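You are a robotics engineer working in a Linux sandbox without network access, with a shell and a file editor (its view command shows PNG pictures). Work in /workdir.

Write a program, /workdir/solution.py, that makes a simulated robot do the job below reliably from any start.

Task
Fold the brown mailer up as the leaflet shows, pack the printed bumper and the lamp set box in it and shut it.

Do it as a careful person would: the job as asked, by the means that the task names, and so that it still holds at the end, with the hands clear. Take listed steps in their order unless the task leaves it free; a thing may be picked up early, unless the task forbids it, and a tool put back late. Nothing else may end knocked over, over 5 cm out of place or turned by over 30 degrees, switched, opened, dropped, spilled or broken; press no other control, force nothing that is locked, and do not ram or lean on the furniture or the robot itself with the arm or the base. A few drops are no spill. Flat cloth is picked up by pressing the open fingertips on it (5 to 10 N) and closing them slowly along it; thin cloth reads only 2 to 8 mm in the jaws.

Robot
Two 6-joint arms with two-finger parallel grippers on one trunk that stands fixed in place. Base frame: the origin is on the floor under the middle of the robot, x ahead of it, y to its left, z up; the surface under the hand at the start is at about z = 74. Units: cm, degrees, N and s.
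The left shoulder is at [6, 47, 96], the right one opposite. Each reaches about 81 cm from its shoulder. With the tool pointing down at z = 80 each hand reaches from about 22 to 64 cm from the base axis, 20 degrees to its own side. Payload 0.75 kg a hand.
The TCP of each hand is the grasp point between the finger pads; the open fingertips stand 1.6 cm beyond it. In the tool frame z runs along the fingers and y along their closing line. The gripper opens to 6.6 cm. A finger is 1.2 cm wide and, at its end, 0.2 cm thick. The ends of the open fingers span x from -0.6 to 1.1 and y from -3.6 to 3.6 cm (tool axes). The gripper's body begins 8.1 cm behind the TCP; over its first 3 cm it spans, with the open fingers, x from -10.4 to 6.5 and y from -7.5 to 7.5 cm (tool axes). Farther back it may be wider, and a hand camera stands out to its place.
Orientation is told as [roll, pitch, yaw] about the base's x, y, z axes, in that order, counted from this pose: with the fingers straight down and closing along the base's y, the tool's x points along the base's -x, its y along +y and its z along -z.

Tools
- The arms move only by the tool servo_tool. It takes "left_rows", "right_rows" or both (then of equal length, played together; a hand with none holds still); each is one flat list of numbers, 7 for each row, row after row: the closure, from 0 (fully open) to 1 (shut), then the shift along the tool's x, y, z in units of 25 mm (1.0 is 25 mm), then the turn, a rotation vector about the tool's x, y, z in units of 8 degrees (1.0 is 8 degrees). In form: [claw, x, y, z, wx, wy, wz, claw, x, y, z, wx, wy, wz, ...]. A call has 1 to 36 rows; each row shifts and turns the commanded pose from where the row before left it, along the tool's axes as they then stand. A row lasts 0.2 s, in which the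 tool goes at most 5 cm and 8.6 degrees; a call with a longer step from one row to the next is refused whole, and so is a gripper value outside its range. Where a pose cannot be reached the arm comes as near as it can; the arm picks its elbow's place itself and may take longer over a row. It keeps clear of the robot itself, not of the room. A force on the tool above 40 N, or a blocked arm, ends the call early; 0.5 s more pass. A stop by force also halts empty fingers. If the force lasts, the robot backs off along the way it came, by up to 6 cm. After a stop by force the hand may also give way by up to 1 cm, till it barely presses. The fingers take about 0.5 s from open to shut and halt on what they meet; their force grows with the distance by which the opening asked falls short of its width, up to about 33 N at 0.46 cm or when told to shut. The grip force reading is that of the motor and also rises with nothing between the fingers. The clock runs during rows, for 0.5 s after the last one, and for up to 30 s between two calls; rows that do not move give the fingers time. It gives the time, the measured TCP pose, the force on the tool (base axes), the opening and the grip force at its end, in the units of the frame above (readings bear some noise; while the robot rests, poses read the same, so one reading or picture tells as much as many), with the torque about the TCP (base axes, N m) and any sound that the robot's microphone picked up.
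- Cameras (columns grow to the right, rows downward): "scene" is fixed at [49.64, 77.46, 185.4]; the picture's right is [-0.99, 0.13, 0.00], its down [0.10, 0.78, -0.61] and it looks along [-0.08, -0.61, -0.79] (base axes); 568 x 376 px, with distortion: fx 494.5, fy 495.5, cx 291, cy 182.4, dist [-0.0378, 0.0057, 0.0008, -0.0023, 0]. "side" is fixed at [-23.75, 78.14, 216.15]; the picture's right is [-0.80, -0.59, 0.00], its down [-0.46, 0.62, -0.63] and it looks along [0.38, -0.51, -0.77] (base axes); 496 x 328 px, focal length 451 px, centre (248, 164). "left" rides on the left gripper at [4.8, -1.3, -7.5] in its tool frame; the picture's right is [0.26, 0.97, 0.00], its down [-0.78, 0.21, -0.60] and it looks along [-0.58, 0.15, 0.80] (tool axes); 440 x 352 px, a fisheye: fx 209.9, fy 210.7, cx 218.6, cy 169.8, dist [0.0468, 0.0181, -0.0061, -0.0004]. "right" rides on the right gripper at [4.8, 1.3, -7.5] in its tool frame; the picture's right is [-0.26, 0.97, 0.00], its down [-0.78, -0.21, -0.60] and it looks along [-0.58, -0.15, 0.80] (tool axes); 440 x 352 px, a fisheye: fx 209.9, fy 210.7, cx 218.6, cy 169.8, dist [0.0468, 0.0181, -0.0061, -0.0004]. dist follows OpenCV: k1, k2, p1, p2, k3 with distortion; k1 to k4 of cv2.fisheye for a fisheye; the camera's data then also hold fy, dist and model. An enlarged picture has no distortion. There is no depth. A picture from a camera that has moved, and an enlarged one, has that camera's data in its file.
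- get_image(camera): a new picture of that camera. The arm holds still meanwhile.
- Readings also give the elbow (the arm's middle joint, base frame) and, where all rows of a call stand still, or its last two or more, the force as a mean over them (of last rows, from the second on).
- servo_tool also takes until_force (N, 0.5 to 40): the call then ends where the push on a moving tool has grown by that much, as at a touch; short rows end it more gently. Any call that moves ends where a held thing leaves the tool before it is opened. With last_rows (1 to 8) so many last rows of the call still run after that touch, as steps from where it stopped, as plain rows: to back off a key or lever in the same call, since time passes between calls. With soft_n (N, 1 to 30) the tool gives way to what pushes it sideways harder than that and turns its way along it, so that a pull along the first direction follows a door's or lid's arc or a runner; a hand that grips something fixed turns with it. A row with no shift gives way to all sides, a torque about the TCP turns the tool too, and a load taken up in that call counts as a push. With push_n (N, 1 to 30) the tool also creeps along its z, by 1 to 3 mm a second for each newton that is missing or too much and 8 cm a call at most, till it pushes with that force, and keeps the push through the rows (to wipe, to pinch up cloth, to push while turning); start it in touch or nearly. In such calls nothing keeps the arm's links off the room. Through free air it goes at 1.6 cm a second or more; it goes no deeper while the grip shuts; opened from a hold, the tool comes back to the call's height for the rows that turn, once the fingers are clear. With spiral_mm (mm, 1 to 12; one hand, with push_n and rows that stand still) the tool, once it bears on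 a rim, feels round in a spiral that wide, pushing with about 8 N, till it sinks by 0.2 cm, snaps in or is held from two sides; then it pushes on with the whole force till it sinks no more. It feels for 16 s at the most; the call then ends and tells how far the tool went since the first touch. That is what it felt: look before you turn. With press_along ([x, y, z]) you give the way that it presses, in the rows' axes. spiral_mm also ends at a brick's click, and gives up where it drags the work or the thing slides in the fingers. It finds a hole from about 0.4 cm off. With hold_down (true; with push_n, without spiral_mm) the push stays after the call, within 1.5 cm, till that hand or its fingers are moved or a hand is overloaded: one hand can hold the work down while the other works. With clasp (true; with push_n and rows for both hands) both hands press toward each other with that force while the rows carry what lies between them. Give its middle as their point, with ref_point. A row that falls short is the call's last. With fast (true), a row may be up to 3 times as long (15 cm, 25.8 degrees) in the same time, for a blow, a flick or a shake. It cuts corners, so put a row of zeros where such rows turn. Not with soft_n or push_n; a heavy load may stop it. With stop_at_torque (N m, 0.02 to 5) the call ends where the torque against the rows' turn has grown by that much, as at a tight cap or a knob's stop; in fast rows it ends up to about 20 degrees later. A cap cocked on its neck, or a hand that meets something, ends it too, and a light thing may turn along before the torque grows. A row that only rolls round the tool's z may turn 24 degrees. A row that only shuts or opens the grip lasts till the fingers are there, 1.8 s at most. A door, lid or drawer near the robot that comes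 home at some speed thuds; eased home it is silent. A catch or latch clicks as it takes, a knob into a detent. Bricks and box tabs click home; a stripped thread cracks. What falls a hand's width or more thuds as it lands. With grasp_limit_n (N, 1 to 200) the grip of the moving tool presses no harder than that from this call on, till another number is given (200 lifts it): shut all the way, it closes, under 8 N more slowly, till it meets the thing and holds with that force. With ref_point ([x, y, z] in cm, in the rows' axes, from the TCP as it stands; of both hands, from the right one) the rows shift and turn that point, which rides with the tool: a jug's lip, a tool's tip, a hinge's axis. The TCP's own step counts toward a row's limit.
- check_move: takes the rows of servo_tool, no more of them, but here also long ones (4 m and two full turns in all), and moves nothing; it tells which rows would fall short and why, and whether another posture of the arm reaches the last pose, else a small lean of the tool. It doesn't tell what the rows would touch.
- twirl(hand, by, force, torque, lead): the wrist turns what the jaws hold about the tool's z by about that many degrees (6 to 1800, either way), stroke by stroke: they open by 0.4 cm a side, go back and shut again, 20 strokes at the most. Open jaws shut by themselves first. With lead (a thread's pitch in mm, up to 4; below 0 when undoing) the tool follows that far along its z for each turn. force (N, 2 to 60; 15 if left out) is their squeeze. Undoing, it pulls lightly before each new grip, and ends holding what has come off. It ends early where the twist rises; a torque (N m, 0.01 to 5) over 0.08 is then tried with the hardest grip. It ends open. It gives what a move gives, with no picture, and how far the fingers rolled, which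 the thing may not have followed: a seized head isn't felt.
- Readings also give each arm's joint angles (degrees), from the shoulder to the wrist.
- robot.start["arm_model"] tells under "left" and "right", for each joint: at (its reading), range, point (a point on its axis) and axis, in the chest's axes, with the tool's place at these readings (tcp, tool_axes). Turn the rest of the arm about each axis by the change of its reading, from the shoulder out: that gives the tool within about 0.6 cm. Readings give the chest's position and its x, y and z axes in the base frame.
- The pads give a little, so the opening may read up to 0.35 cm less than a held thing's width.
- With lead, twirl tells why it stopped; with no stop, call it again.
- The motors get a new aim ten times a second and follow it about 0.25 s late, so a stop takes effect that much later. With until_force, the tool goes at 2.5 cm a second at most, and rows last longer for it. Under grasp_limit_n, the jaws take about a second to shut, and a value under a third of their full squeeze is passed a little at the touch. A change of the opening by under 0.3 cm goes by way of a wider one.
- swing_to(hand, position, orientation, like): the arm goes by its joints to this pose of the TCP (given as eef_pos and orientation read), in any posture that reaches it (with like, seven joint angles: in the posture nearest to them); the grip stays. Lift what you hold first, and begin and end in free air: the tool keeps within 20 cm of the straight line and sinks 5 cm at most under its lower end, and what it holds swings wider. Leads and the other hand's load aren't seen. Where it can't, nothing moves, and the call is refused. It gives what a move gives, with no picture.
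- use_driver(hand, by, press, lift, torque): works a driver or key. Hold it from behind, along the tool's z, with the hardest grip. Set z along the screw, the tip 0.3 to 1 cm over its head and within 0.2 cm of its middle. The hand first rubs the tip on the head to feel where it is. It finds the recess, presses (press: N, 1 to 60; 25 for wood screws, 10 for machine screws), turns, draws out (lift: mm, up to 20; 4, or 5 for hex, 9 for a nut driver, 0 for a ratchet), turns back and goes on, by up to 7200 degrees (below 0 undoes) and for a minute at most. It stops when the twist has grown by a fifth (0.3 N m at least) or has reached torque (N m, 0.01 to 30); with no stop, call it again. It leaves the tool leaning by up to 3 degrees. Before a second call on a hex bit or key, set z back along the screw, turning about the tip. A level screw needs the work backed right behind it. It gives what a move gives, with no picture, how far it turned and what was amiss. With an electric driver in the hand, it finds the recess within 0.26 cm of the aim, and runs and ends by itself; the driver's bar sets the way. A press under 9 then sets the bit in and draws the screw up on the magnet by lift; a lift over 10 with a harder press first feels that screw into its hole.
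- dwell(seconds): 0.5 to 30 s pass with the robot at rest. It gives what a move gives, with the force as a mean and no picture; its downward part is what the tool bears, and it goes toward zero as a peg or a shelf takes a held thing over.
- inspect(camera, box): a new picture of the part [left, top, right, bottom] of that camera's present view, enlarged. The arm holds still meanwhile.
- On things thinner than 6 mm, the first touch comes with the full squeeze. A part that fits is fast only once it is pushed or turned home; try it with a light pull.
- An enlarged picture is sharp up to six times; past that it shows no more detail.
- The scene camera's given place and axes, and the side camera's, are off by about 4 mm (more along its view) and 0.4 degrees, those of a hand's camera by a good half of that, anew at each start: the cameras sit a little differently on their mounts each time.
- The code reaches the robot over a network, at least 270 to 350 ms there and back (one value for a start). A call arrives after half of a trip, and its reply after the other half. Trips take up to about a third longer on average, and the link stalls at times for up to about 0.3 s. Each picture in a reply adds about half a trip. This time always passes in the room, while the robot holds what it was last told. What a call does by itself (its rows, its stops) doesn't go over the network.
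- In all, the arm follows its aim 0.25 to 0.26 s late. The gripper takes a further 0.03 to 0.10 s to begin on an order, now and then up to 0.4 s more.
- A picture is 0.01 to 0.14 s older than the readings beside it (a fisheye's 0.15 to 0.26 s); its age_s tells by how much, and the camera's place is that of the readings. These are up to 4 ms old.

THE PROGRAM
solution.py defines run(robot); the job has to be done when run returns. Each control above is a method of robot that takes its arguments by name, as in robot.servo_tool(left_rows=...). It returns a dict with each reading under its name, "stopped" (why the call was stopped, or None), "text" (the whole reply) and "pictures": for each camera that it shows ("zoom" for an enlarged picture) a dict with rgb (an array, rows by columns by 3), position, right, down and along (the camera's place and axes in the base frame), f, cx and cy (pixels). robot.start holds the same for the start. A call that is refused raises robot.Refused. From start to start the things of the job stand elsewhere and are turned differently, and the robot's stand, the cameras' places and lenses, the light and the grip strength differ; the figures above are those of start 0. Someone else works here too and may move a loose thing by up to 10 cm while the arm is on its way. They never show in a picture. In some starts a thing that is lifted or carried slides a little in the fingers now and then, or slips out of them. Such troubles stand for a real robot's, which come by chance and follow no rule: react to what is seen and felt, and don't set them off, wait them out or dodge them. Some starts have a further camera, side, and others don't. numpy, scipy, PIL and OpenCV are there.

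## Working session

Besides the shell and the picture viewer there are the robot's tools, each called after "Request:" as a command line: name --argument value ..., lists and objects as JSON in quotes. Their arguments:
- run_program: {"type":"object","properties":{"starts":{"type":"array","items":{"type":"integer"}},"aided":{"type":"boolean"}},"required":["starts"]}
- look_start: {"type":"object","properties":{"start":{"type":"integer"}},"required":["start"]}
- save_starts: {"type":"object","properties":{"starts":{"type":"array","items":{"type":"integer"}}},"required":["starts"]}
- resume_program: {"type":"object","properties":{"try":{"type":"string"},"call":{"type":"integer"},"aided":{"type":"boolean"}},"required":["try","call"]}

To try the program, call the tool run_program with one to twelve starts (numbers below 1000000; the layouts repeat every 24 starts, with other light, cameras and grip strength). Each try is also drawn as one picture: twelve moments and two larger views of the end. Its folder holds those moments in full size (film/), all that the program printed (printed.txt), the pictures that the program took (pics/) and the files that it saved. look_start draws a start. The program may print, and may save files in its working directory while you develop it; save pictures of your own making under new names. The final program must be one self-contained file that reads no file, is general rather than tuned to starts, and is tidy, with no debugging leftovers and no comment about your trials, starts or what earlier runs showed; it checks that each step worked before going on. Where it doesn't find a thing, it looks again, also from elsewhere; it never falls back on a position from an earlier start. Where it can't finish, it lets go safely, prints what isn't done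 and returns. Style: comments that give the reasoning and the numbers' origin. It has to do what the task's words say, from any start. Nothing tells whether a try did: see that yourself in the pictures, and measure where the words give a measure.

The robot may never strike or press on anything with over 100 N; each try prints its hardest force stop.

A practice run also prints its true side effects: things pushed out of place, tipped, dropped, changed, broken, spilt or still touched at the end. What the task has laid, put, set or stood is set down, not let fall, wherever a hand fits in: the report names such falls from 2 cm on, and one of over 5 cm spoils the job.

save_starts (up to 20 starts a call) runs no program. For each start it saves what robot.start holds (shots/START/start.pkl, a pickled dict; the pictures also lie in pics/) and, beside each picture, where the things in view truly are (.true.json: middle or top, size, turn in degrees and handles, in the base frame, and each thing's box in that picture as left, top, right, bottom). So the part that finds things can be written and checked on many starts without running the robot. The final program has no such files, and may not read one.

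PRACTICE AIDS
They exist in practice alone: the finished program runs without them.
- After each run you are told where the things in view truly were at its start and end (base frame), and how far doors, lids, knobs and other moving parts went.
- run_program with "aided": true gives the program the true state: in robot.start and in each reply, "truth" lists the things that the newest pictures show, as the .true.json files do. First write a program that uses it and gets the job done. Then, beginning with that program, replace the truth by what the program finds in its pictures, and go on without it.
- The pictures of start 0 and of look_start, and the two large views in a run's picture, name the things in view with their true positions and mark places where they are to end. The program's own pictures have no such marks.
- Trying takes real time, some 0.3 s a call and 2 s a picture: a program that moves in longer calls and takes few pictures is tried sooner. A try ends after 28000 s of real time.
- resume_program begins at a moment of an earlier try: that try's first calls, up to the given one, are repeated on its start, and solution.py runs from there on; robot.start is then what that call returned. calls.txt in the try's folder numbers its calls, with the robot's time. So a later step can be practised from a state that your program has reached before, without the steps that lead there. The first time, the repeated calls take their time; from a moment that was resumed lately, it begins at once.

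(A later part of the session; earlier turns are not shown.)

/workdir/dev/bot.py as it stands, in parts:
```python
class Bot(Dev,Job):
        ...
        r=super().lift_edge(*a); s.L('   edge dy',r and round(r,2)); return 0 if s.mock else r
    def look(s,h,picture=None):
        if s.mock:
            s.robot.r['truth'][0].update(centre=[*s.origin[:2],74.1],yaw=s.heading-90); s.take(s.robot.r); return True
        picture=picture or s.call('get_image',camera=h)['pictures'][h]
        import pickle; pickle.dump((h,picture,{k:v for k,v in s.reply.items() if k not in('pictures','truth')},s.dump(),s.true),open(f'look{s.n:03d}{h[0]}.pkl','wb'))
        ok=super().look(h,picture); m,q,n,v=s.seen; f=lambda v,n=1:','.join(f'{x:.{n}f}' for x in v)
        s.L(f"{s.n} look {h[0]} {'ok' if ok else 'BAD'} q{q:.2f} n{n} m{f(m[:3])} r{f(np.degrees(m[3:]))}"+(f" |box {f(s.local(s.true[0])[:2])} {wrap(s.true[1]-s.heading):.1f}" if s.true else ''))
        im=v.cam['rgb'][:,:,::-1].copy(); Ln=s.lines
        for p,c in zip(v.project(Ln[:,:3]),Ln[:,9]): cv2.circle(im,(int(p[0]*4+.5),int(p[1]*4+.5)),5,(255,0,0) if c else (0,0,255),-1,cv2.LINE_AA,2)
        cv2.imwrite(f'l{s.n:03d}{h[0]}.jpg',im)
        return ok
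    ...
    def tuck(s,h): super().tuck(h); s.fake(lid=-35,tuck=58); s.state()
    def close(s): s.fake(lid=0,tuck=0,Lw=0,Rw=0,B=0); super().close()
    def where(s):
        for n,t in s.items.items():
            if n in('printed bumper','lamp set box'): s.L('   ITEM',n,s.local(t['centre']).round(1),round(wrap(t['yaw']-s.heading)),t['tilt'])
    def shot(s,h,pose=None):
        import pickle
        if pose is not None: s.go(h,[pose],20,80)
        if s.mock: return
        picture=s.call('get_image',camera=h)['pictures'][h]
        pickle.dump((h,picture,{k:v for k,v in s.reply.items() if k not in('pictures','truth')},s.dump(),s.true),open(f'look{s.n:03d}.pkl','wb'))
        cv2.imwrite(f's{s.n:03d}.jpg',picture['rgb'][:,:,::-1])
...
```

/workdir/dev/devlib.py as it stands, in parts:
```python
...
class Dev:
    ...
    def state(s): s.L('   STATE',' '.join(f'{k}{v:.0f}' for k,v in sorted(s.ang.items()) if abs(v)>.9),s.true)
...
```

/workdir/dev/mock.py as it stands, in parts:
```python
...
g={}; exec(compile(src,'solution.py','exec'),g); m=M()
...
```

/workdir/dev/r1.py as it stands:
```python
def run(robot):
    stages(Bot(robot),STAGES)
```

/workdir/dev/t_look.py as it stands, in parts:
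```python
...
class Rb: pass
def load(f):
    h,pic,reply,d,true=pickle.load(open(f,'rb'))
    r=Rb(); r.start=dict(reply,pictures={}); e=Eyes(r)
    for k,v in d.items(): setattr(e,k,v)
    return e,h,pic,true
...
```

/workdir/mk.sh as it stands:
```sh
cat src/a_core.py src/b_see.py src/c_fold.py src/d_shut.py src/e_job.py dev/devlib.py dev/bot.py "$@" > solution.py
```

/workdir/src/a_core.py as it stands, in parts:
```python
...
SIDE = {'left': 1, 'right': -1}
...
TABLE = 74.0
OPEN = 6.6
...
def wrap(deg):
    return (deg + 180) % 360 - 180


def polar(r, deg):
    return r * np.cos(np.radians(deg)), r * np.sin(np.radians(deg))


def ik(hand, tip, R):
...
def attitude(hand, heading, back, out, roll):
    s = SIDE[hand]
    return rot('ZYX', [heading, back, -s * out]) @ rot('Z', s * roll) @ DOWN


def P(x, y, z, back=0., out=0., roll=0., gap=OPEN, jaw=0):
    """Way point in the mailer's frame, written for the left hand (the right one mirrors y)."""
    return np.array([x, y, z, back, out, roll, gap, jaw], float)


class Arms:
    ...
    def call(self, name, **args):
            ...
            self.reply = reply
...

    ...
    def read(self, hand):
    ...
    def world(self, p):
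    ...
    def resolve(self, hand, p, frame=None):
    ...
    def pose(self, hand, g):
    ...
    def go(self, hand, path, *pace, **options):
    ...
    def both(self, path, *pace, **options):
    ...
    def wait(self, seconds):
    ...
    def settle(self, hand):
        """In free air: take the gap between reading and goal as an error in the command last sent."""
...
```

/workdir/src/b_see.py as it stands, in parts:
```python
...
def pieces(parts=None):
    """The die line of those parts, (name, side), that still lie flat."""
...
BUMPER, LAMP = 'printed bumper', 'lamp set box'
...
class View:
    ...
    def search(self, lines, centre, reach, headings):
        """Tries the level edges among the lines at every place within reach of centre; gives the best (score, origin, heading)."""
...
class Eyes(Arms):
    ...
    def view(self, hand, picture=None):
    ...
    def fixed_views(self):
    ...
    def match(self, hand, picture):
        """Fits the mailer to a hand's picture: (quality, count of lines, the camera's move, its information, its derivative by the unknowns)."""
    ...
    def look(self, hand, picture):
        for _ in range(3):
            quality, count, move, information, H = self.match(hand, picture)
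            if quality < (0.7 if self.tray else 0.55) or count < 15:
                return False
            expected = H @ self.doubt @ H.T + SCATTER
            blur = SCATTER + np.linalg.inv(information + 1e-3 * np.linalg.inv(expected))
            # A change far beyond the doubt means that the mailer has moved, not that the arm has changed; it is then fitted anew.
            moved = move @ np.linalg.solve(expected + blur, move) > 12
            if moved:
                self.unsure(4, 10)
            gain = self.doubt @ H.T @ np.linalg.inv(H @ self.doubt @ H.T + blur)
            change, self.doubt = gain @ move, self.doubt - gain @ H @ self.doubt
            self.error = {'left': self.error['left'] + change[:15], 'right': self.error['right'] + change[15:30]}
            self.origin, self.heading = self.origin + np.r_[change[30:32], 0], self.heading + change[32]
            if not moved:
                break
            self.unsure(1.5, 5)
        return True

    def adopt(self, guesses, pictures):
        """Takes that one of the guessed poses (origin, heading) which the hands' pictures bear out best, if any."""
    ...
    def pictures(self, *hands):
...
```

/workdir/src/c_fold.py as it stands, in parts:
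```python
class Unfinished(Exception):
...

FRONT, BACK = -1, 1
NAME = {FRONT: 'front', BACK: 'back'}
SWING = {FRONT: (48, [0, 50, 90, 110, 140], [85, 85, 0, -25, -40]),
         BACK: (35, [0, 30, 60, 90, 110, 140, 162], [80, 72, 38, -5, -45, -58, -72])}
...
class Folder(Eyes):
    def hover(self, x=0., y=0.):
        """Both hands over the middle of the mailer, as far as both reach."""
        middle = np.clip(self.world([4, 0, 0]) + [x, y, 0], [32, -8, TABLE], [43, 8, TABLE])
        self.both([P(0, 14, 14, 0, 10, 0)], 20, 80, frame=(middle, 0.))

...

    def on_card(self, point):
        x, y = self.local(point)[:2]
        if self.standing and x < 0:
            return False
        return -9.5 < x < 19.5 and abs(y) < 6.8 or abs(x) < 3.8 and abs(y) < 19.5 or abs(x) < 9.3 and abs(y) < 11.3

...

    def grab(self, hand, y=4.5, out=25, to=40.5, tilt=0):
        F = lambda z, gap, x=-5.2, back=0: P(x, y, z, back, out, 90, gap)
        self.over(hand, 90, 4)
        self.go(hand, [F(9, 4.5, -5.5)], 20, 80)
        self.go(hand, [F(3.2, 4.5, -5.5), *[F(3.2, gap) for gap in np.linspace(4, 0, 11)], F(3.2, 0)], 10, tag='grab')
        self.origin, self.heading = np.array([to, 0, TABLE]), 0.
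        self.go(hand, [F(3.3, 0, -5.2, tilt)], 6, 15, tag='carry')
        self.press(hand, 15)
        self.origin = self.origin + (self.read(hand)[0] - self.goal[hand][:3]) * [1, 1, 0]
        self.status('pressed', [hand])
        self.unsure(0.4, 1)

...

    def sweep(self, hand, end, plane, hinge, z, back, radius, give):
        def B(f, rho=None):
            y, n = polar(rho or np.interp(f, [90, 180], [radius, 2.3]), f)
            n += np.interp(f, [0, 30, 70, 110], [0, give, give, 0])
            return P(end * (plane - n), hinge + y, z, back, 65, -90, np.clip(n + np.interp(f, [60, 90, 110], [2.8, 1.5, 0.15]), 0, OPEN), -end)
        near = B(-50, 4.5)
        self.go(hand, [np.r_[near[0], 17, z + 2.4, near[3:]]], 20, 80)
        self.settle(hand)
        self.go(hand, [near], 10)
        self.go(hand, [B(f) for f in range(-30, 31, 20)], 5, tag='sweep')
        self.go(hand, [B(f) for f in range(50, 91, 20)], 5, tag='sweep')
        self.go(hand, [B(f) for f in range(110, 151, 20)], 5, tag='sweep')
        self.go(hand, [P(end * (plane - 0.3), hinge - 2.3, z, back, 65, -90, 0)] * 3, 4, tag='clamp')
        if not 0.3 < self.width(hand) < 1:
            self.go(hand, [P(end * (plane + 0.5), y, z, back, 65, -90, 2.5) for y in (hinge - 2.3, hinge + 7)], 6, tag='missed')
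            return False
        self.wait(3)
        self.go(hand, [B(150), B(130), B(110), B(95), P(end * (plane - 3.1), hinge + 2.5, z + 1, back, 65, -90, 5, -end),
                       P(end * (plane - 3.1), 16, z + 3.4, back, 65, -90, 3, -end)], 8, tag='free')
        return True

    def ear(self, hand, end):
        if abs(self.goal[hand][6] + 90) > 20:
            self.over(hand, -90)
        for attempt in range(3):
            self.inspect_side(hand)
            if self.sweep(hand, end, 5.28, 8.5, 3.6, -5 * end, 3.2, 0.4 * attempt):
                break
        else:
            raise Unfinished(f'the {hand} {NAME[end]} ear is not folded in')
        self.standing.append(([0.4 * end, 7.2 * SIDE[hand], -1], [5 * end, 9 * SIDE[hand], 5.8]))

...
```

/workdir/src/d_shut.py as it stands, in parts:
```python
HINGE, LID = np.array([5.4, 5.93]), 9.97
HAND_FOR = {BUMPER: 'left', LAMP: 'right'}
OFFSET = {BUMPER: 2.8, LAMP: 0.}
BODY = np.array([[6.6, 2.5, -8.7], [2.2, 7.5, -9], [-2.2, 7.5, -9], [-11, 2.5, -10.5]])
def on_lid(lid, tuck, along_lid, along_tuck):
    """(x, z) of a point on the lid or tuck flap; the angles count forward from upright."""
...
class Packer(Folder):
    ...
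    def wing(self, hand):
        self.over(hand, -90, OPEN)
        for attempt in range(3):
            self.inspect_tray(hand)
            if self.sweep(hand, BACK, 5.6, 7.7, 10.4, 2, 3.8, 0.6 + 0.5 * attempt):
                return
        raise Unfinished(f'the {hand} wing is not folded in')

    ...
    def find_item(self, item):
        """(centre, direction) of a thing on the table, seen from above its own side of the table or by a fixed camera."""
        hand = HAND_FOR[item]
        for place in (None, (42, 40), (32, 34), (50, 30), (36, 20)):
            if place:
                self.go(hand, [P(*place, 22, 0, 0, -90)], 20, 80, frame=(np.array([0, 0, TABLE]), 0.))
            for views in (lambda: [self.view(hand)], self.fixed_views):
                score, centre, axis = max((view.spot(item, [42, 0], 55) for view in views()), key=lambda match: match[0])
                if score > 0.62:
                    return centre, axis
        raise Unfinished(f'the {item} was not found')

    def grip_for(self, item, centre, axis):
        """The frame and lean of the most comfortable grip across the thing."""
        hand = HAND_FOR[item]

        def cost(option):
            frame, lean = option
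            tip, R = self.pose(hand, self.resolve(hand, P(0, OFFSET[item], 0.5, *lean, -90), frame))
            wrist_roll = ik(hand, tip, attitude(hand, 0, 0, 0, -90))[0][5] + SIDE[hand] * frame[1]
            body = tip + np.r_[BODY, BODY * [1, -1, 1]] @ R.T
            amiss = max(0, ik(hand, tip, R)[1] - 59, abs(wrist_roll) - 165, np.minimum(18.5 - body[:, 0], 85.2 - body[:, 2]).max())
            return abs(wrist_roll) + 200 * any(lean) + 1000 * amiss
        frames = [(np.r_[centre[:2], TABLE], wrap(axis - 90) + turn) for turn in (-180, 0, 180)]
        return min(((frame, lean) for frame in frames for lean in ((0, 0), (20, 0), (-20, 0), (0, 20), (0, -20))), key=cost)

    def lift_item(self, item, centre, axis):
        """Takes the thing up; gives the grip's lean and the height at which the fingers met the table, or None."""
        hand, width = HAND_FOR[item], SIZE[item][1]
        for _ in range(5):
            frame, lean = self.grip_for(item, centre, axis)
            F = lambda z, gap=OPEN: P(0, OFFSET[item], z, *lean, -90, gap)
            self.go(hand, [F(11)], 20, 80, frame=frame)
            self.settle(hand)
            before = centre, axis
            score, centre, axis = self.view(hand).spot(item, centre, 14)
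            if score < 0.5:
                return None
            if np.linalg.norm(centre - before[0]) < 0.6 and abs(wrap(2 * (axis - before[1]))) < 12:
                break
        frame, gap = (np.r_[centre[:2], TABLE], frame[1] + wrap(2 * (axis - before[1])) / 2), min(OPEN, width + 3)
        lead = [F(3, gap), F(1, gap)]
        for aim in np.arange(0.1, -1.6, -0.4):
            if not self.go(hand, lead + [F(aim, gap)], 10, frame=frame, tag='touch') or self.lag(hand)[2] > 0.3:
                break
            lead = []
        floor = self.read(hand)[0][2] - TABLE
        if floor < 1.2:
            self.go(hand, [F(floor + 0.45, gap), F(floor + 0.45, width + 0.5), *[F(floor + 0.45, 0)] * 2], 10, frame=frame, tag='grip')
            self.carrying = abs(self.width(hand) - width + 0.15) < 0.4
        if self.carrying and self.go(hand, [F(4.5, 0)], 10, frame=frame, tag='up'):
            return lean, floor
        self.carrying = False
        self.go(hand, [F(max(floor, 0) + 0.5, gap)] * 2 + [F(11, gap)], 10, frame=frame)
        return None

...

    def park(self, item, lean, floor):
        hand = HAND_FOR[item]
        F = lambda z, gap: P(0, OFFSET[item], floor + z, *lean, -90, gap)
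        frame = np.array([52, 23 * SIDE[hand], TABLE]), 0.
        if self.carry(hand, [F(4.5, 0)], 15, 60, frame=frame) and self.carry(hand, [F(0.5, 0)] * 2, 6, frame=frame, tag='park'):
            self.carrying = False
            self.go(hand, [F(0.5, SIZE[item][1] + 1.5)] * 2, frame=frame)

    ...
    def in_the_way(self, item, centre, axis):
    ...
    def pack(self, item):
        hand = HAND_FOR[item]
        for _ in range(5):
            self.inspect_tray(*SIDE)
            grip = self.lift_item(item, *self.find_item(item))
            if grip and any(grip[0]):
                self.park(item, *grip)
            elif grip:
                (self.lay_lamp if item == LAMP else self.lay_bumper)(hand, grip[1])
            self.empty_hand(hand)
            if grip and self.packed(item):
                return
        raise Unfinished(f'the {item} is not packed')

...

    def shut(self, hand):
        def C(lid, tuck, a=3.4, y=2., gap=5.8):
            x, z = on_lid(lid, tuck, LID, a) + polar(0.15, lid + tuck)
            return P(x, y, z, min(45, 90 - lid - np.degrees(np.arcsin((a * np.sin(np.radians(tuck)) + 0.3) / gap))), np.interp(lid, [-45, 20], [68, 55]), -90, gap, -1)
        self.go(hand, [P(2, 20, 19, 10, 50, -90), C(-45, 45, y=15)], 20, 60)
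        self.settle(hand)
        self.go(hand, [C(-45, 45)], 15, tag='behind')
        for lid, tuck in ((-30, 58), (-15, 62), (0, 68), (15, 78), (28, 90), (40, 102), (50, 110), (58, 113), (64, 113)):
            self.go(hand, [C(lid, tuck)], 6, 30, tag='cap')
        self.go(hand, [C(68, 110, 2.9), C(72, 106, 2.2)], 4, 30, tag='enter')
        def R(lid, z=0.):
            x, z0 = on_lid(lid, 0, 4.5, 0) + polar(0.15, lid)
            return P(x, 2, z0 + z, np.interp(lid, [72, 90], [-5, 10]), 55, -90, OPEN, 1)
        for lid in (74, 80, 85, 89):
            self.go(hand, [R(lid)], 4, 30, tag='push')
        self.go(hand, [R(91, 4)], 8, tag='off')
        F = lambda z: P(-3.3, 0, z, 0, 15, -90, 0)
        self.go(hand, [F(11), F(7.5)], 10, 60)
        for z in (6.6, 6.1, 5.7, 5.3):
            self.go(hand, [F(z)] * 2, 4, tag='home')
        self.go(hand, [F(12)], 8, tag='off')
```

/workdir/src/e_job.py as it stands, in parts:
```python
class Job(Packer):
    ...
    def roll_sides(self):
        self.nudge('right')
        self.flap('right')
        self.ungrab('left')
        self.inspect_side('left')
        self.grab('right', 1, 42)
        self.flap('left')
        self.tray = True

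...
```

```bash
cd /workdir; python3 - <<'E'
s=open('src/b_see.py').read()
s=s.replace("(0.7 if self.tray else 0.55)","(0.8 if self.tray else 0.55)")
open('src/b_see.py','w').write(s)

s=open('src/c_fold.py').read()
a=s.index("    def hover("); b=s.index("    def on_card")
s=s[:a]+'''    def hover(self):
        """Both hands over the near half of the mailer (the cameras look ahead), as far as both reach."""
        middle = np.clip(self.world([4, 0, 0]) - [5, 0, 0], [28, -8, TABLE], [41, 8, TABLE])
        self.both([P(0, 14, 16, 0, 10, 0)], 20, 80, frame=(middle, 0.))

    def find_blank(self):
        for x, y in ((32, 18), (28, 28), (38, 14)):
            self.both([P(x, y, 28)], 20, 80, frame=ROOM)
            views = self.fixed_views() + [self.view(hand) for hand in SIDE]
            guesses = [view.search(pieces(), [40, 0], 26, np.arange(-180, 180, 3.)) for view in views]
            _, self.origin, self.heading = max(guesses, key=lambda guess: guess[0])
            self.hover()
            # Only the lid tells the mailer's two ends apart, so each guess is also tried half a turn round.
            if self.adopt([(origin, heading + turn) for _, origin, heading in guesses for turn in (0, 180)], self.pictures(*SIDE)):
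                return
        raise Unfinished('the mailer was not found')

'''+s[b:]
s=s.replace("FRONT, BACK = -1, 1\n","FRONT, BACK = -1, 1\nROOM = np.array([0, 0, TABLE]), 0.\n")
s=s.replace("def grab(self, hand, y=4.5, out=25, to=40.5, tilt=0):","def grab(self, hand, y=2.5, out=35, to=40.5, tilt=-1.5):")
a=s.index("        def B(f, rho=None):"); b=s.index("        near = B(-50")
s=s[:a]+'''        def B(f, rho=None):
            y, n = polar(rho or np.interp(f, [70, 110, 180], [radius, radius - 0.5, 2.3]), f)
            n += np.interp(f, [0, 30, 70, 110], [0, give, give, 0])
            gap = np.clip(n + np.interp(f, [60, 90, 110], [2.8, 1.5, 0.15]), 0, OPEN)
            return P(end * (plane - n), hinge + y, z + np.interp(f, [65, 110], [0, 0.5]), back, 65, -90, gap, -end)
'''+s[b:]
s=s.replace("self.go(hand, [P(end * (plane - 0.3), hinge - 2.3, z, back, 65, -90, 0)] * 3, 4, tag='clamp')","z += 0.5\n        self.go(hand, [P(end * (plane - 0.3), hinge - 2.3, z, back, 65, -90, 0)] * 3, 4, tag='clamp')")
s=s.replace("z + np.interp(f, [65, 110], [0, 0.5])","low + np.interp(f, [65, 110], [0, 0.5])").replace("def sweep(self, hand, end, plane, hinge, z, back, radius, give):","def sweep(self, hand, end, plane, hinge, low, back, radius, give):")
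s=s.replace("np.r_[near[0], 17, z + 2.4, near[3:]]","np.r_[near[0], 17, low + 2.4, near[3:]]").replace("z += 0.5\n","z = low + 0.5\n")
s=s.replace("self.sweep(hand, end, 5.28, 8.5, 3.6, -5 * end, 3.2, 0.4 * attempt)","self.sweep(hand, end, 5.28, 8.5, 3.5, -5 * end, 3.2, 0.4 + 0.25 * attempt)")
open('src/c_fold.py','w').write(s)

s=open('src/d_shut.py').read()
s=s.replace("self.sweep(hand, BACK, 5.6, 7.7, 10.4, 2, 3.8, 0.6 + 0.5 * attempt)","self.sweep(hand, BACK, 5.6, 7.7, 10.1, 2, 3.9, 0.5 + 0.5 * attempt)")
s=s.replace("frame=(np.array([0, 0, TABLE]), 0.))","frame=ROOM)")
a=s.index("    def grip_for"); b=s.index("    def lift_item")
s=s[:a]+'''    def grip_for(self, item, centre, axis):
        """The most comfortable grip across the thing: its frame, and (offset along the thing, lean back, lean out)."""
        hand, usual = HAND_FOR[item], (OFFSET[item], 0, 0)

        def cost(option):
            frame, (offset, *lean) = option
            amiss = 0
            for z in (11, 0.5):
                tip, R = self.pose(hand, self.resolve(hand, P(0, offset, z, *lean, -90), frame))
                joints, reach = ik(hand, tip, R)
                turned = ik(hand, tip, attitude(hand, 0, 0, 0, -90))[0][5] + SIDE[hand] * frame[1]
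                wrist_roll = abs(turned + wrap(joints[5] - turned))
                body = tip + np.r_[BODY, BODY * [1, -1, 1]] @ R.T
                amiss = max(amiss, reach - 59, wrist_roll - 163, np.minimum(18.5 - body[:, 0], 85.2 - body[:, 2]).max())
            return wrist_roll + 200 * (option[1] != usual) + 200 * any(lean) + 1000 * amiss
        frames = [(np.r_[centre[:2], TABLE], wrap(axis - 90) + turn) for turn in (-180, 0, 180)]
        grips = [(share * OFFSET[item], *lean) for share in (1, 0, -1) for lean in ((0, 0), (20, 0), (-20, 0), (0, 20), (0, -20))]
        return min(((frame, grip) for frame in frames for grip in grips), key=cost)

'''+s[b:]
s=s.replace("""            frame, lean = self.grip_for(item, centre, axis)
            F = lambda z, gap=OPEN: P(0, OFFSET[item], z, *lean, -90, gap)""","""            frame, grip = self.grip_for(item, centre, axis)
            F = lambda z, gap=OPEN: P(0, grip[0], z, *grip[1:], -90, gap)""")
s=s.replace("return lean, floor","return grip, floor").replace("gives the grip's lean and","gives the grip and")
s=s.replace("""    def park(self, item, lean, floor):
        hand = HAND_FOR[item]
        F = lambda z, gap: P(0, OFFSET[item], floor + z, *lean, -90, gap)""","""    def park(self, item, grip, floor):
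        hand = HAND_FOR[item]
        F = lambda z, gap: P(0, grip[0], floor + z, *grip[1:], -90, gap)""")
s=s.replace("if grip and any(grip[0]):","if grip and grip[0] != (OFFSET[item], 0, 0):")
a=s.index("    def shut(")
s=s[:a]+'''    def shut(self, hand):
        def behind(lid, tuck, y=2.):
            x, z = on_lid(lid, tuck, LID, 3.4) + polar(0.15, lid + tuck)
            return P(x, y, z, 45, np.interp(lid, [-45, 20], [68, 55]), -90, 5.8, -1)

        def cap(lid, tuck):
            rear = on_lid(lid, 0, LID - 3, 0) + polar(0.15, lid)
            front = on_lid(lid, tuck, LID, 3.3) + polar(0.15, lid + tuck)
            back = np.degrees(np.arctan2(front[1] - rear[1], rear[0] - front[0]))
            x, z = rear + polar(0.45, 90 - back)
            return P(x, 2, z, back, 55, -90, np.linalg.norm(front - rear), 1)
        self.go(hand, [P(2, 20, 19, 10, 50, -90), behind(-45, 45, 15)], 20, 60)
        self.settle(hand)
        self.go(hand, [behind(-45, 45)], 15, tag='behind')
        self.go(hand, [behind(-30, 58), behind(-15, 62), behind(0, 68)], 6, 30, tag='cap0')
        self.go(hand, [cap(32, 15), cap(46, 15)], 6, 30, tag='cap1')
        for lid, tuck in ((47, 45), (48, 70), (50, 92), (52, 112), (60, 113), (68, 112)):
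            self.go(hand, [cap(lid, tuck)], 4, 25, tag=f'cap{lid},{tuck}')
        self.go(hand, [cap(71, 90), cap(74, 50), cap(76, -10)], 4, 30, tag='enter')
        for lid in (84, 90, 95):
            self.go(hand, [cap(lid, -10)], 3, 30, tag='push')
        self.wait(3)
        self.go(hand, [cap(86, -10)], 1, tag='off')
        self.go(hand, [cap(86, -10) + P(0, 0, 5, gap=0)], 8, tag='off')
'''
open('src/d_shut.py','w').write(s)

s=open('src/e_job.py').read()
s=s.replace("self.grab('right', 1, 42)","self.grab('right', 1, 42, tilt=0)")
open('src/e_job.py','w').write(s)

s=open('dev/bot.py').read()
s=s.replace("    def look(s,h,picture=None):","    def match(s,h,picture):\n        return (.8,50) if s.mock else super().match(h,picture)\n    def look(s,h,picture):")
s=s.replace("picture=picture or s.call('get_image',camera=h)['pictures'][h]\n        import","import")
s=s.replace("super().close()\n","""super().close()
    def shut(s,h):
        super().shut(h); s.shot(h,P(0,20,13,0,20,-90)); s.state()
        F = lambda z: P(-3.6, 0, z, 0, 15, -90, 0)
        if s.ang['lid']>68 or s.mock:
            s.go(h,[P(-3.6,10,14,0,15,-90,0),F(11),F(7.5)],10,60)
            for z in (6.4, 5.6, 5.0): s.go(h,[F(z)]*2,4,tag='home')
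            s.wait(5); s.go(h,[F(7)],1,tag='off'); s.go(h,[F(12)],8,tag='off')
""")
open('dev/bot.py','w').write(s)
E
sh mk.sh dev/r1.py && python3 dev/mock.py 6; tail -30 /tmp/mock/log.txt | cut -c1-100
```

```text
211 wipe   HH 2.0 cam/rail@0/2
371 cap52,112   IK l d37.7 [47, 27, 114, 112, 29, -173] [49, 27, 117, 129, 30, -151]
372 cap60,113   IK l d35.9 [51, 28, 119, 139, 30, 163] [52, 29, 120, 148, 32, 174]
374 enter   IK l d41.2 [42, 29, 106, 86, 31, -177] [53, 33, 121, 156, 47, 173]
   clock 0.0
357  |l 0.2,20.1,14.1 e0.2,0.1,1.1 F0,0,1 w6.60 |r -0.0,-20.0,13.0 e-0.0,-0.0,0.0 F-0,-0,-0 w6.60 |b
363 rim |r -0.2,-8.9,5.9 e-0.2,-0.4,-0.5 F-0,-0,-0 w6.60 |box 0.0,0.0 0
365 behind |l 14.5,1.6,14.1 e-0.2,-0.4,-0.2 F0,0,1 w5.80 |box 0.0,0.0 0
366 cap0 |l 4.0,1.8,16.4 e-0.4,-0.2,1.1 F0,0,1 w5.80 |box 0.0,0.0 0
367 cap1 |l -2.0,1.8,14.2 e-0.3,-0.2,1.1 F0,0,1 w6.29 |box 0.0,0.0 0
368 cap47,45 |l -2.5,1.8,13.3 e-0.2,-0.2,1.1 F0,0,1 w5.94 |box 0.0,0.0 0
369 cap48,70 |l -2.5,1.9,12.5 e-0.2,-0.1,1.1 F0,0,1 w5.34 |box 0.0,0.0 0
370 cap50,92 |l -2.4,1.9,11.7 e-0.2,-0.1,1.1 F0,0,1 w4.60 |box 0.0,0.0 0
371 cap52,112 |l -2.4,2.3,9.0 e-0.5,0.3,-1.1 F0,0,1 w3.78 |box 0.0,0.0 0 !! IK l d37.7 [47, 27, 114,
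372 cap60,113 |l -3.0,2.2,8.1 e-0.6,0.2,-0.9 F0,0,1 w3.74 |box 0.0,0.0 0 !! IK l d35.9 [51, 28, 119,
373 cap68,112 |l -3.3,2.3,7.0 e-0.5,0.3,-0.9 F0,0,1 w3.78 |box 0.0,0.0 0
374 enter |l -4.1,2.0,8.8 e-0.0,0.0,-0.4 F0,0,1 w6.25 |box 0.0,0.0 0 !! IK l d41.2 [42, 29, 106, 86,
375 push |l -4.6,1.8,8.9 e-0.1,-0.2,1.0 F0,0,1 w6.25 |box 0.0,0.0 0
376 push |l -5.1,2.3,6.0 e-0.5,0.3,-0.9 F0,0,1 w6.25 |box 0.0,0.0 0
377 push |l -5.2,2.3,4.9 e-0.5,0.3,-1.0 F0,0,1 w6.25 |box 0.0,0.0 0
379 off |l -4.2,1.6,9.1 e0.4,-0.4,1.6 F0,0,1 w6.25 |box 0.0,0.0 0
380 off |l -4.2,1.7,14.0 e0.4,-0.3,1.5 F0,0,1 w6.25 |box 0.0,0.0 0
   STATE Lbe100 Lfe100 Li90 Lo90 Lt90 Rbe100 Rfe100 Ri90 Ro90 Rt90 (array([36.49427988, -0.23558358,
383 home |l -4.1,0.2,5.4 e-0.5,0.2,-1.0 F0,0,1 w0.00 |box 0.0,0.0 0
384 home |l -4.1,0.2,4.6 e-0.5,0.2,-1.0 F0,0,1 w0.00 |box 0.0,0.0 0
385 home |l -4.1,0.2,4.0 e-0.5,0.2,-1.0 F0,0,1 w0.00 |box 0.0,0.0 0
387 off |l -3.6,-0.5,8.7 e0.0,-0.5,1.7 F0,0,1 w0.00 |box 0.0,0.0 0
388 off |l -3.7,-0.4,13.7 e-0.1,-0.4,1.7 F0,0,1 w0.00 |box 0.0,0.0 0
390 relax |r -0.0,-8.9,4.1 e0.2,0.0,-0.6 F-0,-0,-0 w6.60 |box 0.0,0.0 0
   STATE Lbe100 Lfe100 Li90 Lo90 Lt90 Rbe100 Rfe100 Ri90 Ro90 Rt90 (array([36.49427988, -0.23558358,
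MARK close 392
   clock 0.0
   STATE Lbe100 Lfe100 Li90 Lo90 Lt90 Rbe100 Rfe100 Ri90 Ro90 Rt90 (array([36.49427988, -0.23558358,
DONE
```

```bash
cd /workdir; cat > /tmp/c.py <<'E'
exec(open('src/a_core.py').read())
for cx in (36,39):
 for roll in (-90,90):
  for out in (0,12,25,35,45,55):
    o=''
    for (x,z,b) in ((12,12,45),(4.5,15,45),(-2,13,35),(-2.4,12,10),(-2.4,10,-20),(-3,8,-37),(-4.5,7,10)):
        q,d=ik('left',np.array([cx+x,2,74+z]),attitude('left',0,b,out,roll)); o+=f' |{d:3.0f}{q[3]:5.0f}{q[4]:4.0f}{q[5]:5.0f}'
    print(cx,roll,out,o)
E
python3 /tmp/c.py
```

```text
36 -90 0  | 73   33 127  -39 | 68   37 127  -33 | 61   29 119  -32 | 56    8  85  -36 | 50  -21  59  -14 | 47  -46  53   11 | 54    9  75  -35
36 -90 12  | 70   41 119  -37 | 65   43 119  -32 | 58   33  96  -42 | 53   16  69  -42 | 46  -19  41  -17 | 43  -56  36   20 | 50   17  60  -43
36 -90 25  | 67   48 110  -36 | 61   50 109  -31 | 54   42  81  -51 | 49   29  54  -54 | 42   -9  21  -27 | 39  -83  20   44 | 46   33  45  -58
36 -90 35  | 64   54 103  -37 | 58   53  91  -46 | 51   52  71  -59 | 46   44  45  -68 | 40   32   9  -69 | 37 -136  16   94 | 44   52  38  -77
36 -90 45  | 61   60  95  -38 | 55   61  81  -55 | 48   63  64  -70 | 43   64  41  -88 | 37  113  14 -153 | 35 -179  24  133 | 41   75  36 -101
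36 -90 55  | 58   68  81  -56 | 51   72  73  -66 | 45   77  60  -83 | 41   85  42 -110 | 36  128  29 -171 | 34  162  37  147 | 39   97  41 -123
36 90 0  | 73   33 127  140 | 67   36 127  146 | 61   29 120  148 | 56    8  84  144 | 50  -22  58  166 | 47  -47  52 -169 | 54    9  75  144
36 90 12  | 70   41 119  143 | 64   43 119  148 | 57   33  96  137 | 52   16  68  137 | 46  -19  40  163 | 43  -57  36 -160 | 50   18  59  136
36 90 25  | 66   48 110  143 | 60   49 106  145 | 53   42  80  128 | 48   30  53  125 | 42   -9  20  152 | 39  -85  20 -134 | 46   33  45  121
36 90 35  | 63   54 103  143 | 57   53  90  133 | 50   52  71  120 | 45   45  45  111 | 39   36   8  106 | 36 -139  16  -83 | 43   52  38  102
36 90 45  | 60   60  93  138 | 54   61  80  124 | 47   64  64  109 | 43   65  41   91 | 37  115  15   25 | 35  180  25  -47 | 41   76  36   78
36 90 55  | 57   68  80  123 | 51   72  73  113 | 44   78  60   96 | 40   86  42   69 | 36  129  30    8 | 34  161  38  -33 | 39   98  41   55
39 -90 0  | 76   32 128  -41 | 70   36 128  -35 | 63   29 120  -34 | 58    8  90  -38 | 52  -21  59  -18 | 48  -46  52    7 | 56    8  79  -37
39 -90 12  | 73   40 120  -38 | 67   43 120  -33 | 60   34 105  -38 | 54   16  73  -44 | 48  -16  41  -21 | 44  -54  35   15 | 52   17  63  -45
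39 -90 25  | 69   48 111  -37 | 63   50 110  -32 | 56   41  85  -49 | 50   29  58  -55 | 44   -4  23  -35 | 40  -81  18   38 | 48   32  49  -59
39 -90 35  | 66   54 104  -37 | 60   54  99  -38 | 53   50  75  -57 | 48   43  49  -68 | 41   35  12  -75 | 38 -142  13   97 | 46   49  42  -76
39 -90 45  | 63   60  96  -38 | 57   60  85  -51 | 50   61  68  -68 | 45   61  44  -86 | 39  100  16 -142 | 36  172  22  139 | 43   70  39  -97
39 -90 55  | 61   66  88  -43 | 54   70  76  -61 | 47   74  63  -80 | 43   81  45 -106 | 38  120  29 -165 | 36  154  36  151 | 41   91  43 -119
39 90 0  | 75   32 128  139 | 70   35 128  145 | 63   28 120  145 | 58    8  89  142 | 51  -21  59  162 | 48  -46  51 -172 | 56    8  79  142
39 90 12  | 72   40 120  141 | 67   43 120  147 | 60   33 103  140 | 54   16  72  136 | 47  -16  41  158 | 44  -55  34 -164 | 52   17  63  135
39 90 25  | 69   48 111  142 | 63   50 110  147 | 56   41  85  130 | 50   29  57  125 | 43   -3  22  144 | 40  -83  17 -139 | 48   32  48  121
39 90 35  | 66   54 104  142 | 60   53  97  139 | 53   50  75  122 | 47   43  49  111 | 41   38  11  101 | 38 -146  13  -80 | 45   50  41  103
39 90 45  | 63   60  96  141 | 57   60  85  128 | 50   61  67  111 | 45   61  44   93 | 39  102  17   35 | 36  171  23  -41 | 43   71  39   81
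39 90 55  | 60   66  86  133 | 54   70  76  118 | 47   75  63   99 | 43   81  45   73 | 38  120  30   14 | 36  154  36  -29 | 41   92  43   60
```

```bash
cd /workdir; python3 - <<'E'
s=open('src/d_shut.py').read()
s=s.replace("""            x, z = rear + polar(0.45, 90 - back)
            return P(x, 2, z, back, 55, -90, np.linalg.norm(front - rear), 1)""","""            out = np.interp(back, [12, 50], [12, 50])
            x, z = rear + polar(0.55 * np.sin(np.radians(out)), 90 - back)
            return P(x, 2, z, back, out, -90, np.linalg.norm(front - rear), 1)""")
open('src/d_shut.py','w').write(s)
E
sh mk.sh dev/r1.py && python3 dev/mock.py 6; cat > /tmp/g.py <<'E'
import sys,json,glob; sys.argv=['x']; exec(open('dev/t_look.py').read().split("if __name__")[0]); exec(open('src/d_shut.py').read())
for n in range(24):
    st=pickle.load(open(f'shots/{n}/start.pkl','rb')); r=Rb(); r.start=st; e=Packer(r)
    T={t['name']:t for f in glob.glob(f'shots/{n}/pics/*.true.json') for t in json.load(open(f))['things']}
    o=f'{n:2d}'
    for it in (BUMPER,LAMP):
        t=T[it]; c=np.array(t['centre']); fr,g=e.grip_for(it,c,t['yaw']); h=HAND_FOR[it]
        q,d=ik(h,*e.pose(h,e.resolve(h,P(0,g[0],.5,*g[1:],-90),fr)))
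        o+=f" | {c[0]:5.1f},{c[1]:5.1f} {t['yaw']:4.0f} way{int(e.in_the_way(it,c,t['yaw']))} hd{fr[1]:5.0f} {str(g):16} J7{q[5]:5.0f} d{d:.0f}"
    print(o)
E
python3 /tmp/g.py
```

```text
211 wipe   HH 2.0 cam/rail@0/2
 0 |  41.0, 29.3   50 way1 hd  140 (2.8, 0, 0)      J7   81 d39 |  45.5,-32.8 -176 way0 hd  -86 (0.0, 0, 0)      J7   16 d42
 1 |  38.8, 18.7  -49 way1 hd   41 (2.8, 0, 0)      J7   -9 d41 |  40.6,-42.3  -35 way0 hd -125 (0.0, 0, 0)      J7   42 d35
 2 |  42.0, 29.7  -71 way1 hd   19 (2.8, 0, 0)      J7  -48 d38 |  54.5,-30.9  -32 way0 hd -122 (0.0, 0, 0)      J7   50 d51
 3 |  32.6, 30.7  170 way0 hd   80 (2.8, 0, 0)      J7   23 d29 |  45.3,-28.2   13 way0 hd  -77 (0.0, 0, 0)      J7   12 d44
 4 |  23.0, 27.3 -154 way1 hd  116 (-2.8, 0, 0)     J7   69 d27 |  37.7,-29.6   47 way0 hd  -43 (0.0, 0, 0)      J7  -18 d36
 5 |  51.5, 25.8   -1 way0 hd   89 (2.8, 0, 0)      J7   25 d48 |  46.0,-27.3 -160 way0 hd  -70 (0.0, 0, 0)      J7    6 d45
 6 |  34.1, 37.4  142 way0 hd   52 (2.8, 0, 0)      J7  -21 d27 |  33.4,-26.6  -78 way1 hd   12 (0.0, 0, 0)      J7  -65 d34
 7 |  50.4, 33.4  136 way0 hd   46 (2.8, 0, 0)      J7  -28 d44 |  35.5,-34.4  -30 way0 hd -120 (0.0, 0, 0)      J7   53 d32
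 8 |  38.3, 27.6  -68 way1 hd   22 (2.8, 0, 0)      J7  -39 d36 |  27.7,-26.8 -139 way1 hd  -49 (0.0, 0, 0)      J7    2 d30
 9 |  49.3, 27.1   28 way1 hd  118 (2.8, 0, 0)      J7   55 d46 |  38.9,-43.6  179 way0 hd  -91 (0.0, 0, 0)      J7    7 d33
10 |  53.8, 19.4  -78 way1 hd   12 (2.8, 0, 0)      J7  -50 d54 |  34.3,-28.1 -163 way0 hd  -73 (0.0, 0, 0)      J7   17 d34
11 |  27.7, 26.2  129 way1 hd   39 (2.8, 0, 0)      J7   -8 d28 |  44.2,-27.2 -113 way1 hd  -23 (0.0, 0, 0)      J7  -39 d43
12 |  41.5, 21.8    5 way1 hd   95 (2.8, 0, 0)      J7   43 d42 |  31.8,-30.3  -34 way0 hd -124 (0.0, 0, 0)      J7   66 d31
13 |  33.8, 30.9  129 way0 hd   39 (2.8, 0, 0)      J7  -23 d30 |  36.5,-24.6  167 way1 hd -103 (0.0, 0, 0)      J7   49 d38
14 |  40.7, 13.5  171 way1 hd   81 (2.8, 0, 0)      J7   37 d46 |  53.9,-33.5   38 way0 hd  -52 (0.0, 0, 0)      J7  -22 d50
15 |  50.9, 31.4  151 way0 hd   61 (2.8, 0, 0)      J7  -10 d45 |  43.5,-33.7  157 way0 hd -113 (0.0, 0, 0)      J7   42 d40
16 |  40.4, 25.1  143 way1 hd   53 (2.8, 0, 0)      J7   -5 d38 |  45.6,-32.2  -17 way0 hd -107 (0.0, 0, 0)      J7   37 d42
17 |  43.9, 26.1   50 way1 hd  140 (2.8, 0, 0)      J7   82 d43 |  49.0,-30.9 -170 way0 hd  -80 (0.0, 0, 0)      J7   10 d46
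18 |  35.9, 35.3  -14 way0 hd   76 (2.8, 0, 0)      J7    8 d30 |  36.4,-25.1  -59 way1 hd   31 (0.0, 0, 0)      J7  -85 d37
19 |  43.4, 37.0  115 way0 hd   25 (2.8, 0, 0)      J7  -53 d37 |  57.8,-23.7  -38 way0 hd -128 (0.0, 0, 0)      J7   62 d57
20 |  24.5, 24.6  -27 way1 hd   63 (-2.8, 0, 0)     J7   21 d32 |  27.0,-28.6  114 way0 hd   24 (0.0, 0, 0)      J7  -72 d28
21 |  42.8, 48.3   20 way0 hd  110 (2.8, 0, 0)      J7   19 d34 |  38.8,-25.7 -124 way1 hd  -34 (0.0, 0, 0)      J7  -23 d39
22 |  44.6, 24.8 -161 way1 hd  109 (2.8, 0, 0)      J7   51 d43 |  45.7,-35.9  173 way0 hd  -97 (0.0, 0, 0)      J7   22 d41
23 |  30.8, 33.9  -56 way0 hd   34 (2.8, 0, 0)      J7  -31 d26 |  34.0,-32.3   17 way0 hd  -73 (0.0, 0, 0)      J7   11 d32
```

```bash
cd /workdir; sed -i 's/np.array(\[52, 23 \* SIDE/np.array([53, 23 * SIDE/' src/d_shut.py; sh mk.sh dev/r1.py && python3 dev/mock.py 6
```

```text
211 wipe   HH 2.0 cam/rail@0/2
```

Request:
run_program --starts '[4,10,11,12,14,17,19,20,21,23]' --aided true

```text
start 4: the program ran to its end; ended at 419 s after 224 calls; force stops 1, the hardest at 40 N; side effects: mailer front is still touched; picture: runs/067_start4/film.png
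truly, at the start (base frame, cm): brown mailer middle [38.9, 5.5, 74.1], turned -26.0 degrees; printed bumper middle [23.0, 27.3, 74.8], turned -154.0 degrees; brown mailer inside top [39.0, 5.8, 74.3], turned -26.0 degrees; lamp set box middle [37.7, -29.6, 74.9], turned 47.0 degrees; brown mailer right front ear middle [45.0, -6.4, 74.1], turned to -0.0 degrees (shut 90.0, open 0.0); brown mailer front wall middle [35.3, -1.7, 74.1], turned to 0.0 degrees (shut 90.0, open 0.0); brown mailer right outer wall middle [49.4, 0.3, 74.1], turned to -0.0 degrees (shut 90.0, open 0.0); brown mailer right wall top middle [52.3, -1.1, 74.1], turned to -0.0 degrees (shut 90.0, open 0.0); brown mailer right inner wall middle [55.1, -2.5, 74.1], turned to -0.0 degrees (shut 90.0, open 0.0); brown mailer left back ear middle [32.7, 17.3, 74.1], turned to 0.0 degrees (shut 90.0, open 0.0); brown mailer left outer wall middle [28.3, 10.6, 74.1], turned to -0.0 degrees (shut 90.0, open 0.0); brown mailer left wall top middle [25.4, 12.1, 74.1], turned to -0.0 degrees (shut 90.0, open 0.0); brown mailer left front ear middle [25.7, 3.1, 74.1], turned to -0.0 degrees (shut 90.0, open 0.0); brown mailer back wall middle [42.4, 12.7, 74.1], turned to -0.0 degrees (shut 90.0, open 0.0); brown mailer left inner wall middle [22.6, 13.5, 74.1], turned to -0.0 degrees (shut 90.0, open 0.0); brown mailer left lid wing middle [37.1, 24.1, 74.1], turned to 0.0 degrees (shut 90.0, open 0.0)
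truly, at the end (base frame, cm): brown mailer middle [42.4, 0.3, 74.2], turned -97.0 degrees; printed bumper middle [43.1, -1.1, 75.5], turned -100.0 degrees; brown mailer inside top [42.8, 0.2, 74.3], turned -97.0 degrees; lamp set box middle [37.7, -29.6, 74.9], turned 47.0 degrees; brown mailer front wall middle [37.1, 0.9, 77.0], turned to 85.6 degrees (shut 90.0, open 0.0); brown mailer left inner wall middle [44.6, 18.3, 74.3], turned to 0.0 degrees (shut 90.0, open 0.0); brown mailer left wall top middle [44.3, 15.2, 74.2], turned to 0.5 degrees (shut 90.0, open 0.0); brown mailer right front ear middle [35.7, -9.7, 76.9], turned to -1.0 degrees (shut 90.0, open 0.0); brown mailer left back ear middle [47.9, 8.6, 77.6], turned to 78.0 degrees (shut 90.0, open 0.0); brown mailer left outer wall middle [43.9, 11.9, 74.2], turned to 0.6 degrees (shut 90.0, open 0.0); brown mailer left lid wing middle [53.5, 8.8, 83.8], turned to 0.2 degrees (shut 90.0, open 0.0); brown mailer right outer wall middle [41.0, -11.4, 74.2], turned to 0.6 degrees (shut 90.0, open 0.0); brown mailer left front ear middle [40.3, 8.7, 77.1], turned to 100.4 degrees (shut 90.0, open 0.0); brown mailer back wall middle [48.8, -0.5, 76.8], turned to 63.3 degrees (shut 90.0, open 0.0); brown mailer right wall top middle [40.6, -14.6, 74.2], turned to -0.2 degrees (shut 90.0, open 0.0); brown mailer right back ear middle [47.5, -11.2, 76.6], turned to -0.9 degrees (shut 90.0, open 0.0)
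truly, parts that move: brown mailer right front ear turns from 90 (shut) to 0 (open) degrees: -0 at the start, -6.2 to 0.7 on the way, -1 at the end; brown mailer front wall turns from 90 (shut) to 0 (open) degrees: 0 at the start, -0.2 to 139.1 on the way, 85.6 at the end; brown mailer right outer wall turns from 90 (shut) to 0 (open) degrees: -0 at the start, -7.4 to 2.3 on the way, 0.6 at the end; brown mailer right wall top turns from 90 (shut) to 0 (open) degrees: -0 at the start, -0.6 to 2.3 on the way, -0.2 at the end; brown mailer right inner wall turns from 90 (shut) to 0 (open) degrees: -0 at the start, -0 to 3.2 on the way, 0.2 at the end; brown mailer left back ear turns from 90 (shut) to 0 (open) degrees: 0 at the start, -74.9 to 144 on the way, 78 at the end; brown mailer left outer wall turns from 90 (shut) to 0 (open) degrees: -0 at the start, -0.1 to 1.9 on the way, 0.6 at the end; brown mailer left wall top turns from 90 (shut) to 0 (open) degrees: -0 at the start, -0 to 1.3 on the way, 0.5 at the end

start 10: the program ran to its end; ended at 923 s after 466 calls; force stops 0; side effects: none; picture: runs/067_start10/film.png
truly, at the start (base frame, cm): brown mailer middle [31.7, 1.8, 74.1], turned -117.0 degrees; printed bumper middle [53.8, 19.4, 74.8], turned -78.0 degrees; brown mailer inside top [32.0, 1.6, 74.3], turned -117.0 degrees; lamp set box middle [34.3, -28.1, 74.9], turned -163.0 degrees; brown mailer right back ear middle [33.8, -11.4, 74.1], turned to 0.0 degrees (shut 90.0, open 0.0); brown mailer right outer wall middle [26.3, -8.7, 74.1], turned to -0.0 degrees (shut 90.0, open 0.0); brown mailer right wall top middle [24.8, -11.5, 74.1], turned to -0.0 degrees (shut 90.0, open 0.0); brown mailer right lid wing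 middle [41.4, -14.2, 74.1], turned to 0.0 degrees (shut 90.0, open 0.0); brown mailer right inner wall middle [23.4, -14.3, 74.1], turned to -0.0 degrees (shut 90.0, open 0.0); brass weight ring middle [28.0, 69.5, 75.3], turned -90.0 degrees; brown mailer back wall middle [38.8, -1.9, 74.1], turned to -0.0 degrees (shut 90.0, open 0.0); brown mailer lid middle [45.8, -5.5, 74.1], turned to -0.0 degrees (shut 90.0, open 0.0); back rim half middle [35.5, 80.5, 74.8], turned -70.0 degrees; wheel stand middle [41.5, 66.5, 77.6], turned -90.0 degrees; brown mailer right front ear middle [19.7, -4.1, 74.1], turned to -0.0 degrees (shut 90.0, open 0.0); axle nut middle [27.5, 61.0, 74.8], turned -90.0 degrees
truly, at the end (base frame, cm): brown mailer middle [37.2, -1.5, 74.1], turned -91.0 degrees; printed bumper middle [36.0, -1.0, 75.1], turned -89.0 degrees; brown mailer inside top [37.6, -1.5, 74.3], turned -91.0 degrees; lamp set box middle [39.5, -3.9, 75.2], turned -91.0 degrees; brown mailer right wall top middle [37.1, -10.0, 80.0], turned to 82.4 degrees (shut 90.0, open 0.0); brown mailer right outer wall middle [37.1, -10.3, 77.1], turned to 89.6 degrees (shut 90.0, open 0.0); brown mailer right inner wall middle [37.1, -9.6, 77.2], turned to 96.9 degrees (shut 90.0, open 0.0); brown mailer right lid wing middle [37.3, -8.8, 77.6], turned to 99.8 degrees (shut 90.0, open 0.0); brown mailer left wall top middle [37.3, 7.0, 80.0], turned to 80.1 degrees (shut 90.0, open 0.0); brown mailer left outer wall middle [37.3, 7.4, 77.1], turned to 89.6 degrees (shut 90.0, open 0.0); brown mailer left inner wall middle [37.3, 6.6, 77.2], turned to 99.1 degrees (shut 90.0, open 0.0); brown mailer left lid wing middle [37.4, 6.0, 77.6], turned to 94.8 degrees (shut 90.0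, open 0.0); brown mailer lid middle [37.3, -1.5, 79.7], turned to 92.0 degrees (shut 90.0, open 0.0); brown mailer back wall middle [42.3, -1.5, 77.1], turned to 90.6 degrees (shut 90.0, open 0.0); brown mailer tuck flap middle [32.3, -1.5, 77.0], turned to 87.5 degrees (shut 90.0, open 0.0); brown mailer front wall middle [32.0, -1.4, 77.0], turned to 89.0 degrees (shut 90.0, open 0.0)
truly, parts that move: brown mailer right back ear turns from 90 (shut) to 0 (open) degrees: 0 at the start, -25.1 to 172 on the way, 90 at the end; brown mailer right outer wall turns from 90 (shut) to 0 (open) degrees: -0 at the start, -9.3 to 90.9 on the way, 89.6 at the end; brown mailer right wall top turns from 90 (shut) to 0 (open) degrees: -0 at the start, -0.7 to 97.3 on the way, 82.4 at the end; brown mailer right lid wing turns from 90 (shut) to 0 (open) degrees: 0 at the start, 0 to 172 on the way, 99.8 at the end; brown mailer right inner wall turns from 90 (shut) to 0 (open) degrees: -0 at the start, -0 to 104.9 on the way, 96.9 at the end; brown mailer back wall turns from 90 (shut) to 0 (open) degrees: -0 at the start, -0 to 146.8 on the way, 90.6 at the end; brown mailer lid turns from 90 (shut) to 0 (open) degrees: -0 at the start, -55.5 to 92 on the way, 92 at the end; brown mailer right front ear turns from 90 (shut) to 0 (open) degrees: -0 at the start, -6.6 to 172 on the way, 89.5 at the end

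start 11: the program ran to its end; ended at 389 s after 199 calls; force stops 2, the hardest at 48 N; side effects: mailer front is still touched; picture: runs/067_start11/film.png
truly, at the start (base frame, cm): brown mailer middle [32.3, 1.4, 74.1], turned -124.0 degrees; printed bumper middle [27.7, 26.2, 74.8], turned 129.0 degrees; brown mailer inside top [32.6, 1.2, 74.3], turned -124.0 degrees; lamp set box middle [44.2, -27.2, 74.9], turned -113.0 degrees; brown mailer left wall top middle [40.6, 13.9, 74.1], turned to -0.0 degrees (shut 90.0, open 0.0); brown mailer left outer wall middle [38.8, 11.2, 74.1], turned to -0.0 degrees (shut 90.0, open 0.0); brown mailer left inner wall middle [42.4, 16.5, 74.1], turned to -0.0 degrees (shut 90.0, open 0.0); brown mailer left front ear middle [31.7, 14.7, 74.1], turned to -0.0 degrees (shut 90.0, open 0.0); brown mailer left back ear middle [44.8, 6.0, 74.1], turned to 0.0 degrees (shut 90.0, open 0.0); brown mailer front wall middle [25.6, 5.9, 74.1], turned to 0.0 degrees (shut 90.0, open 0.0); brown mailer back wall middle [39.0, -3.1, 74.1], turned to -0.0 degrees (shut 90.0, open 0.0); brown mailer left lid wing middle [51.0, 0.7, 74.1], turned to 0.0 degrees (shut 90.0, open 0.0); brown mailer right back ear middle [32.9, -11.9, 74.1], turned to 0.0 degrees (shut 90.0, open 0.0); brown mailer lid middle [45.5, -7.4, 74.1], turned to -0.0 degrees (shut 90.0, open 0.0); brown mailer right lid wing middle [40.1, -15.6, 74.1], turned to 0.0 degrees (shut 90.0, open 0.0); brown mailer right outer wall middle [25.8, -8.4, 74.1], turned to -0.0 degrees (shut 90.0, open 0.0)
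truly, at the end (base frame, cm): brown mailer middle [42.8, 0.6, 74.2], turned -97.0 degrees; printed bumper middle [51.9, 24.0, 74.9], turned 102.0 degrees; brown mailer inside top [43.2, 0.6, 74.3], turned -97.0 degrees; lamp set box middle [53.3, -22.4, 74.9], turned -87.0 degrees; brown mailer front wall middle [37.5, 1.2, 77.0], turned to 85.5 degrees (shut 90.0, open 0.0); brown mailer left inner wall middle [45.0, 18.6, 74.3], turned to 0.5 degrees (shut 90.0, open 0.0); brown mailer left wall top middle [44.6, 15.5, 74.2], turned to 0.7 degrees (shut 90.0, open 0.0); brown mailer right front ear middle [36.2, -9.4, 76.9], turned to -1.0 degrees (shut 90.0, open 0.0); brown mailer left back ear middle [47.8, 9.6, 77.3], turned to 61.6 degrees (shut 90.0, open 0.0); brown mailer left outer wall middle [44.2, 12.3, 74.2], turned to 0.4 degrees (shut 90.0, open 0.0); brown mailer left lid wing middle [51.7, 9.4, 84.7], turned to 0.1 degrees (shut 90.0, open 0.0); brown mailer right outer wall middle [41.4, -11.1, 74.2], turned to 0.0 degrees (shut 90.0, open 0.0); brown mailer left front ear middle [40.7, 9.0, 77.1], turned to 100.3 degrees (shut 90.0, open 0.0); brown mailer back wall middle [48.6, -0.1, 77.0], turned to 76.0 degrees (shut 90.0, open 0.0); brown mailer right wall top middle [41.0, -14.3, 74.2], turned to 0.9 degrees (shut 90.0, open 0.0); brown mailer right back ear middle [47.8, -10.8, 76.7], turned to -12.8 degrees (shut 90.0, open 0.0)
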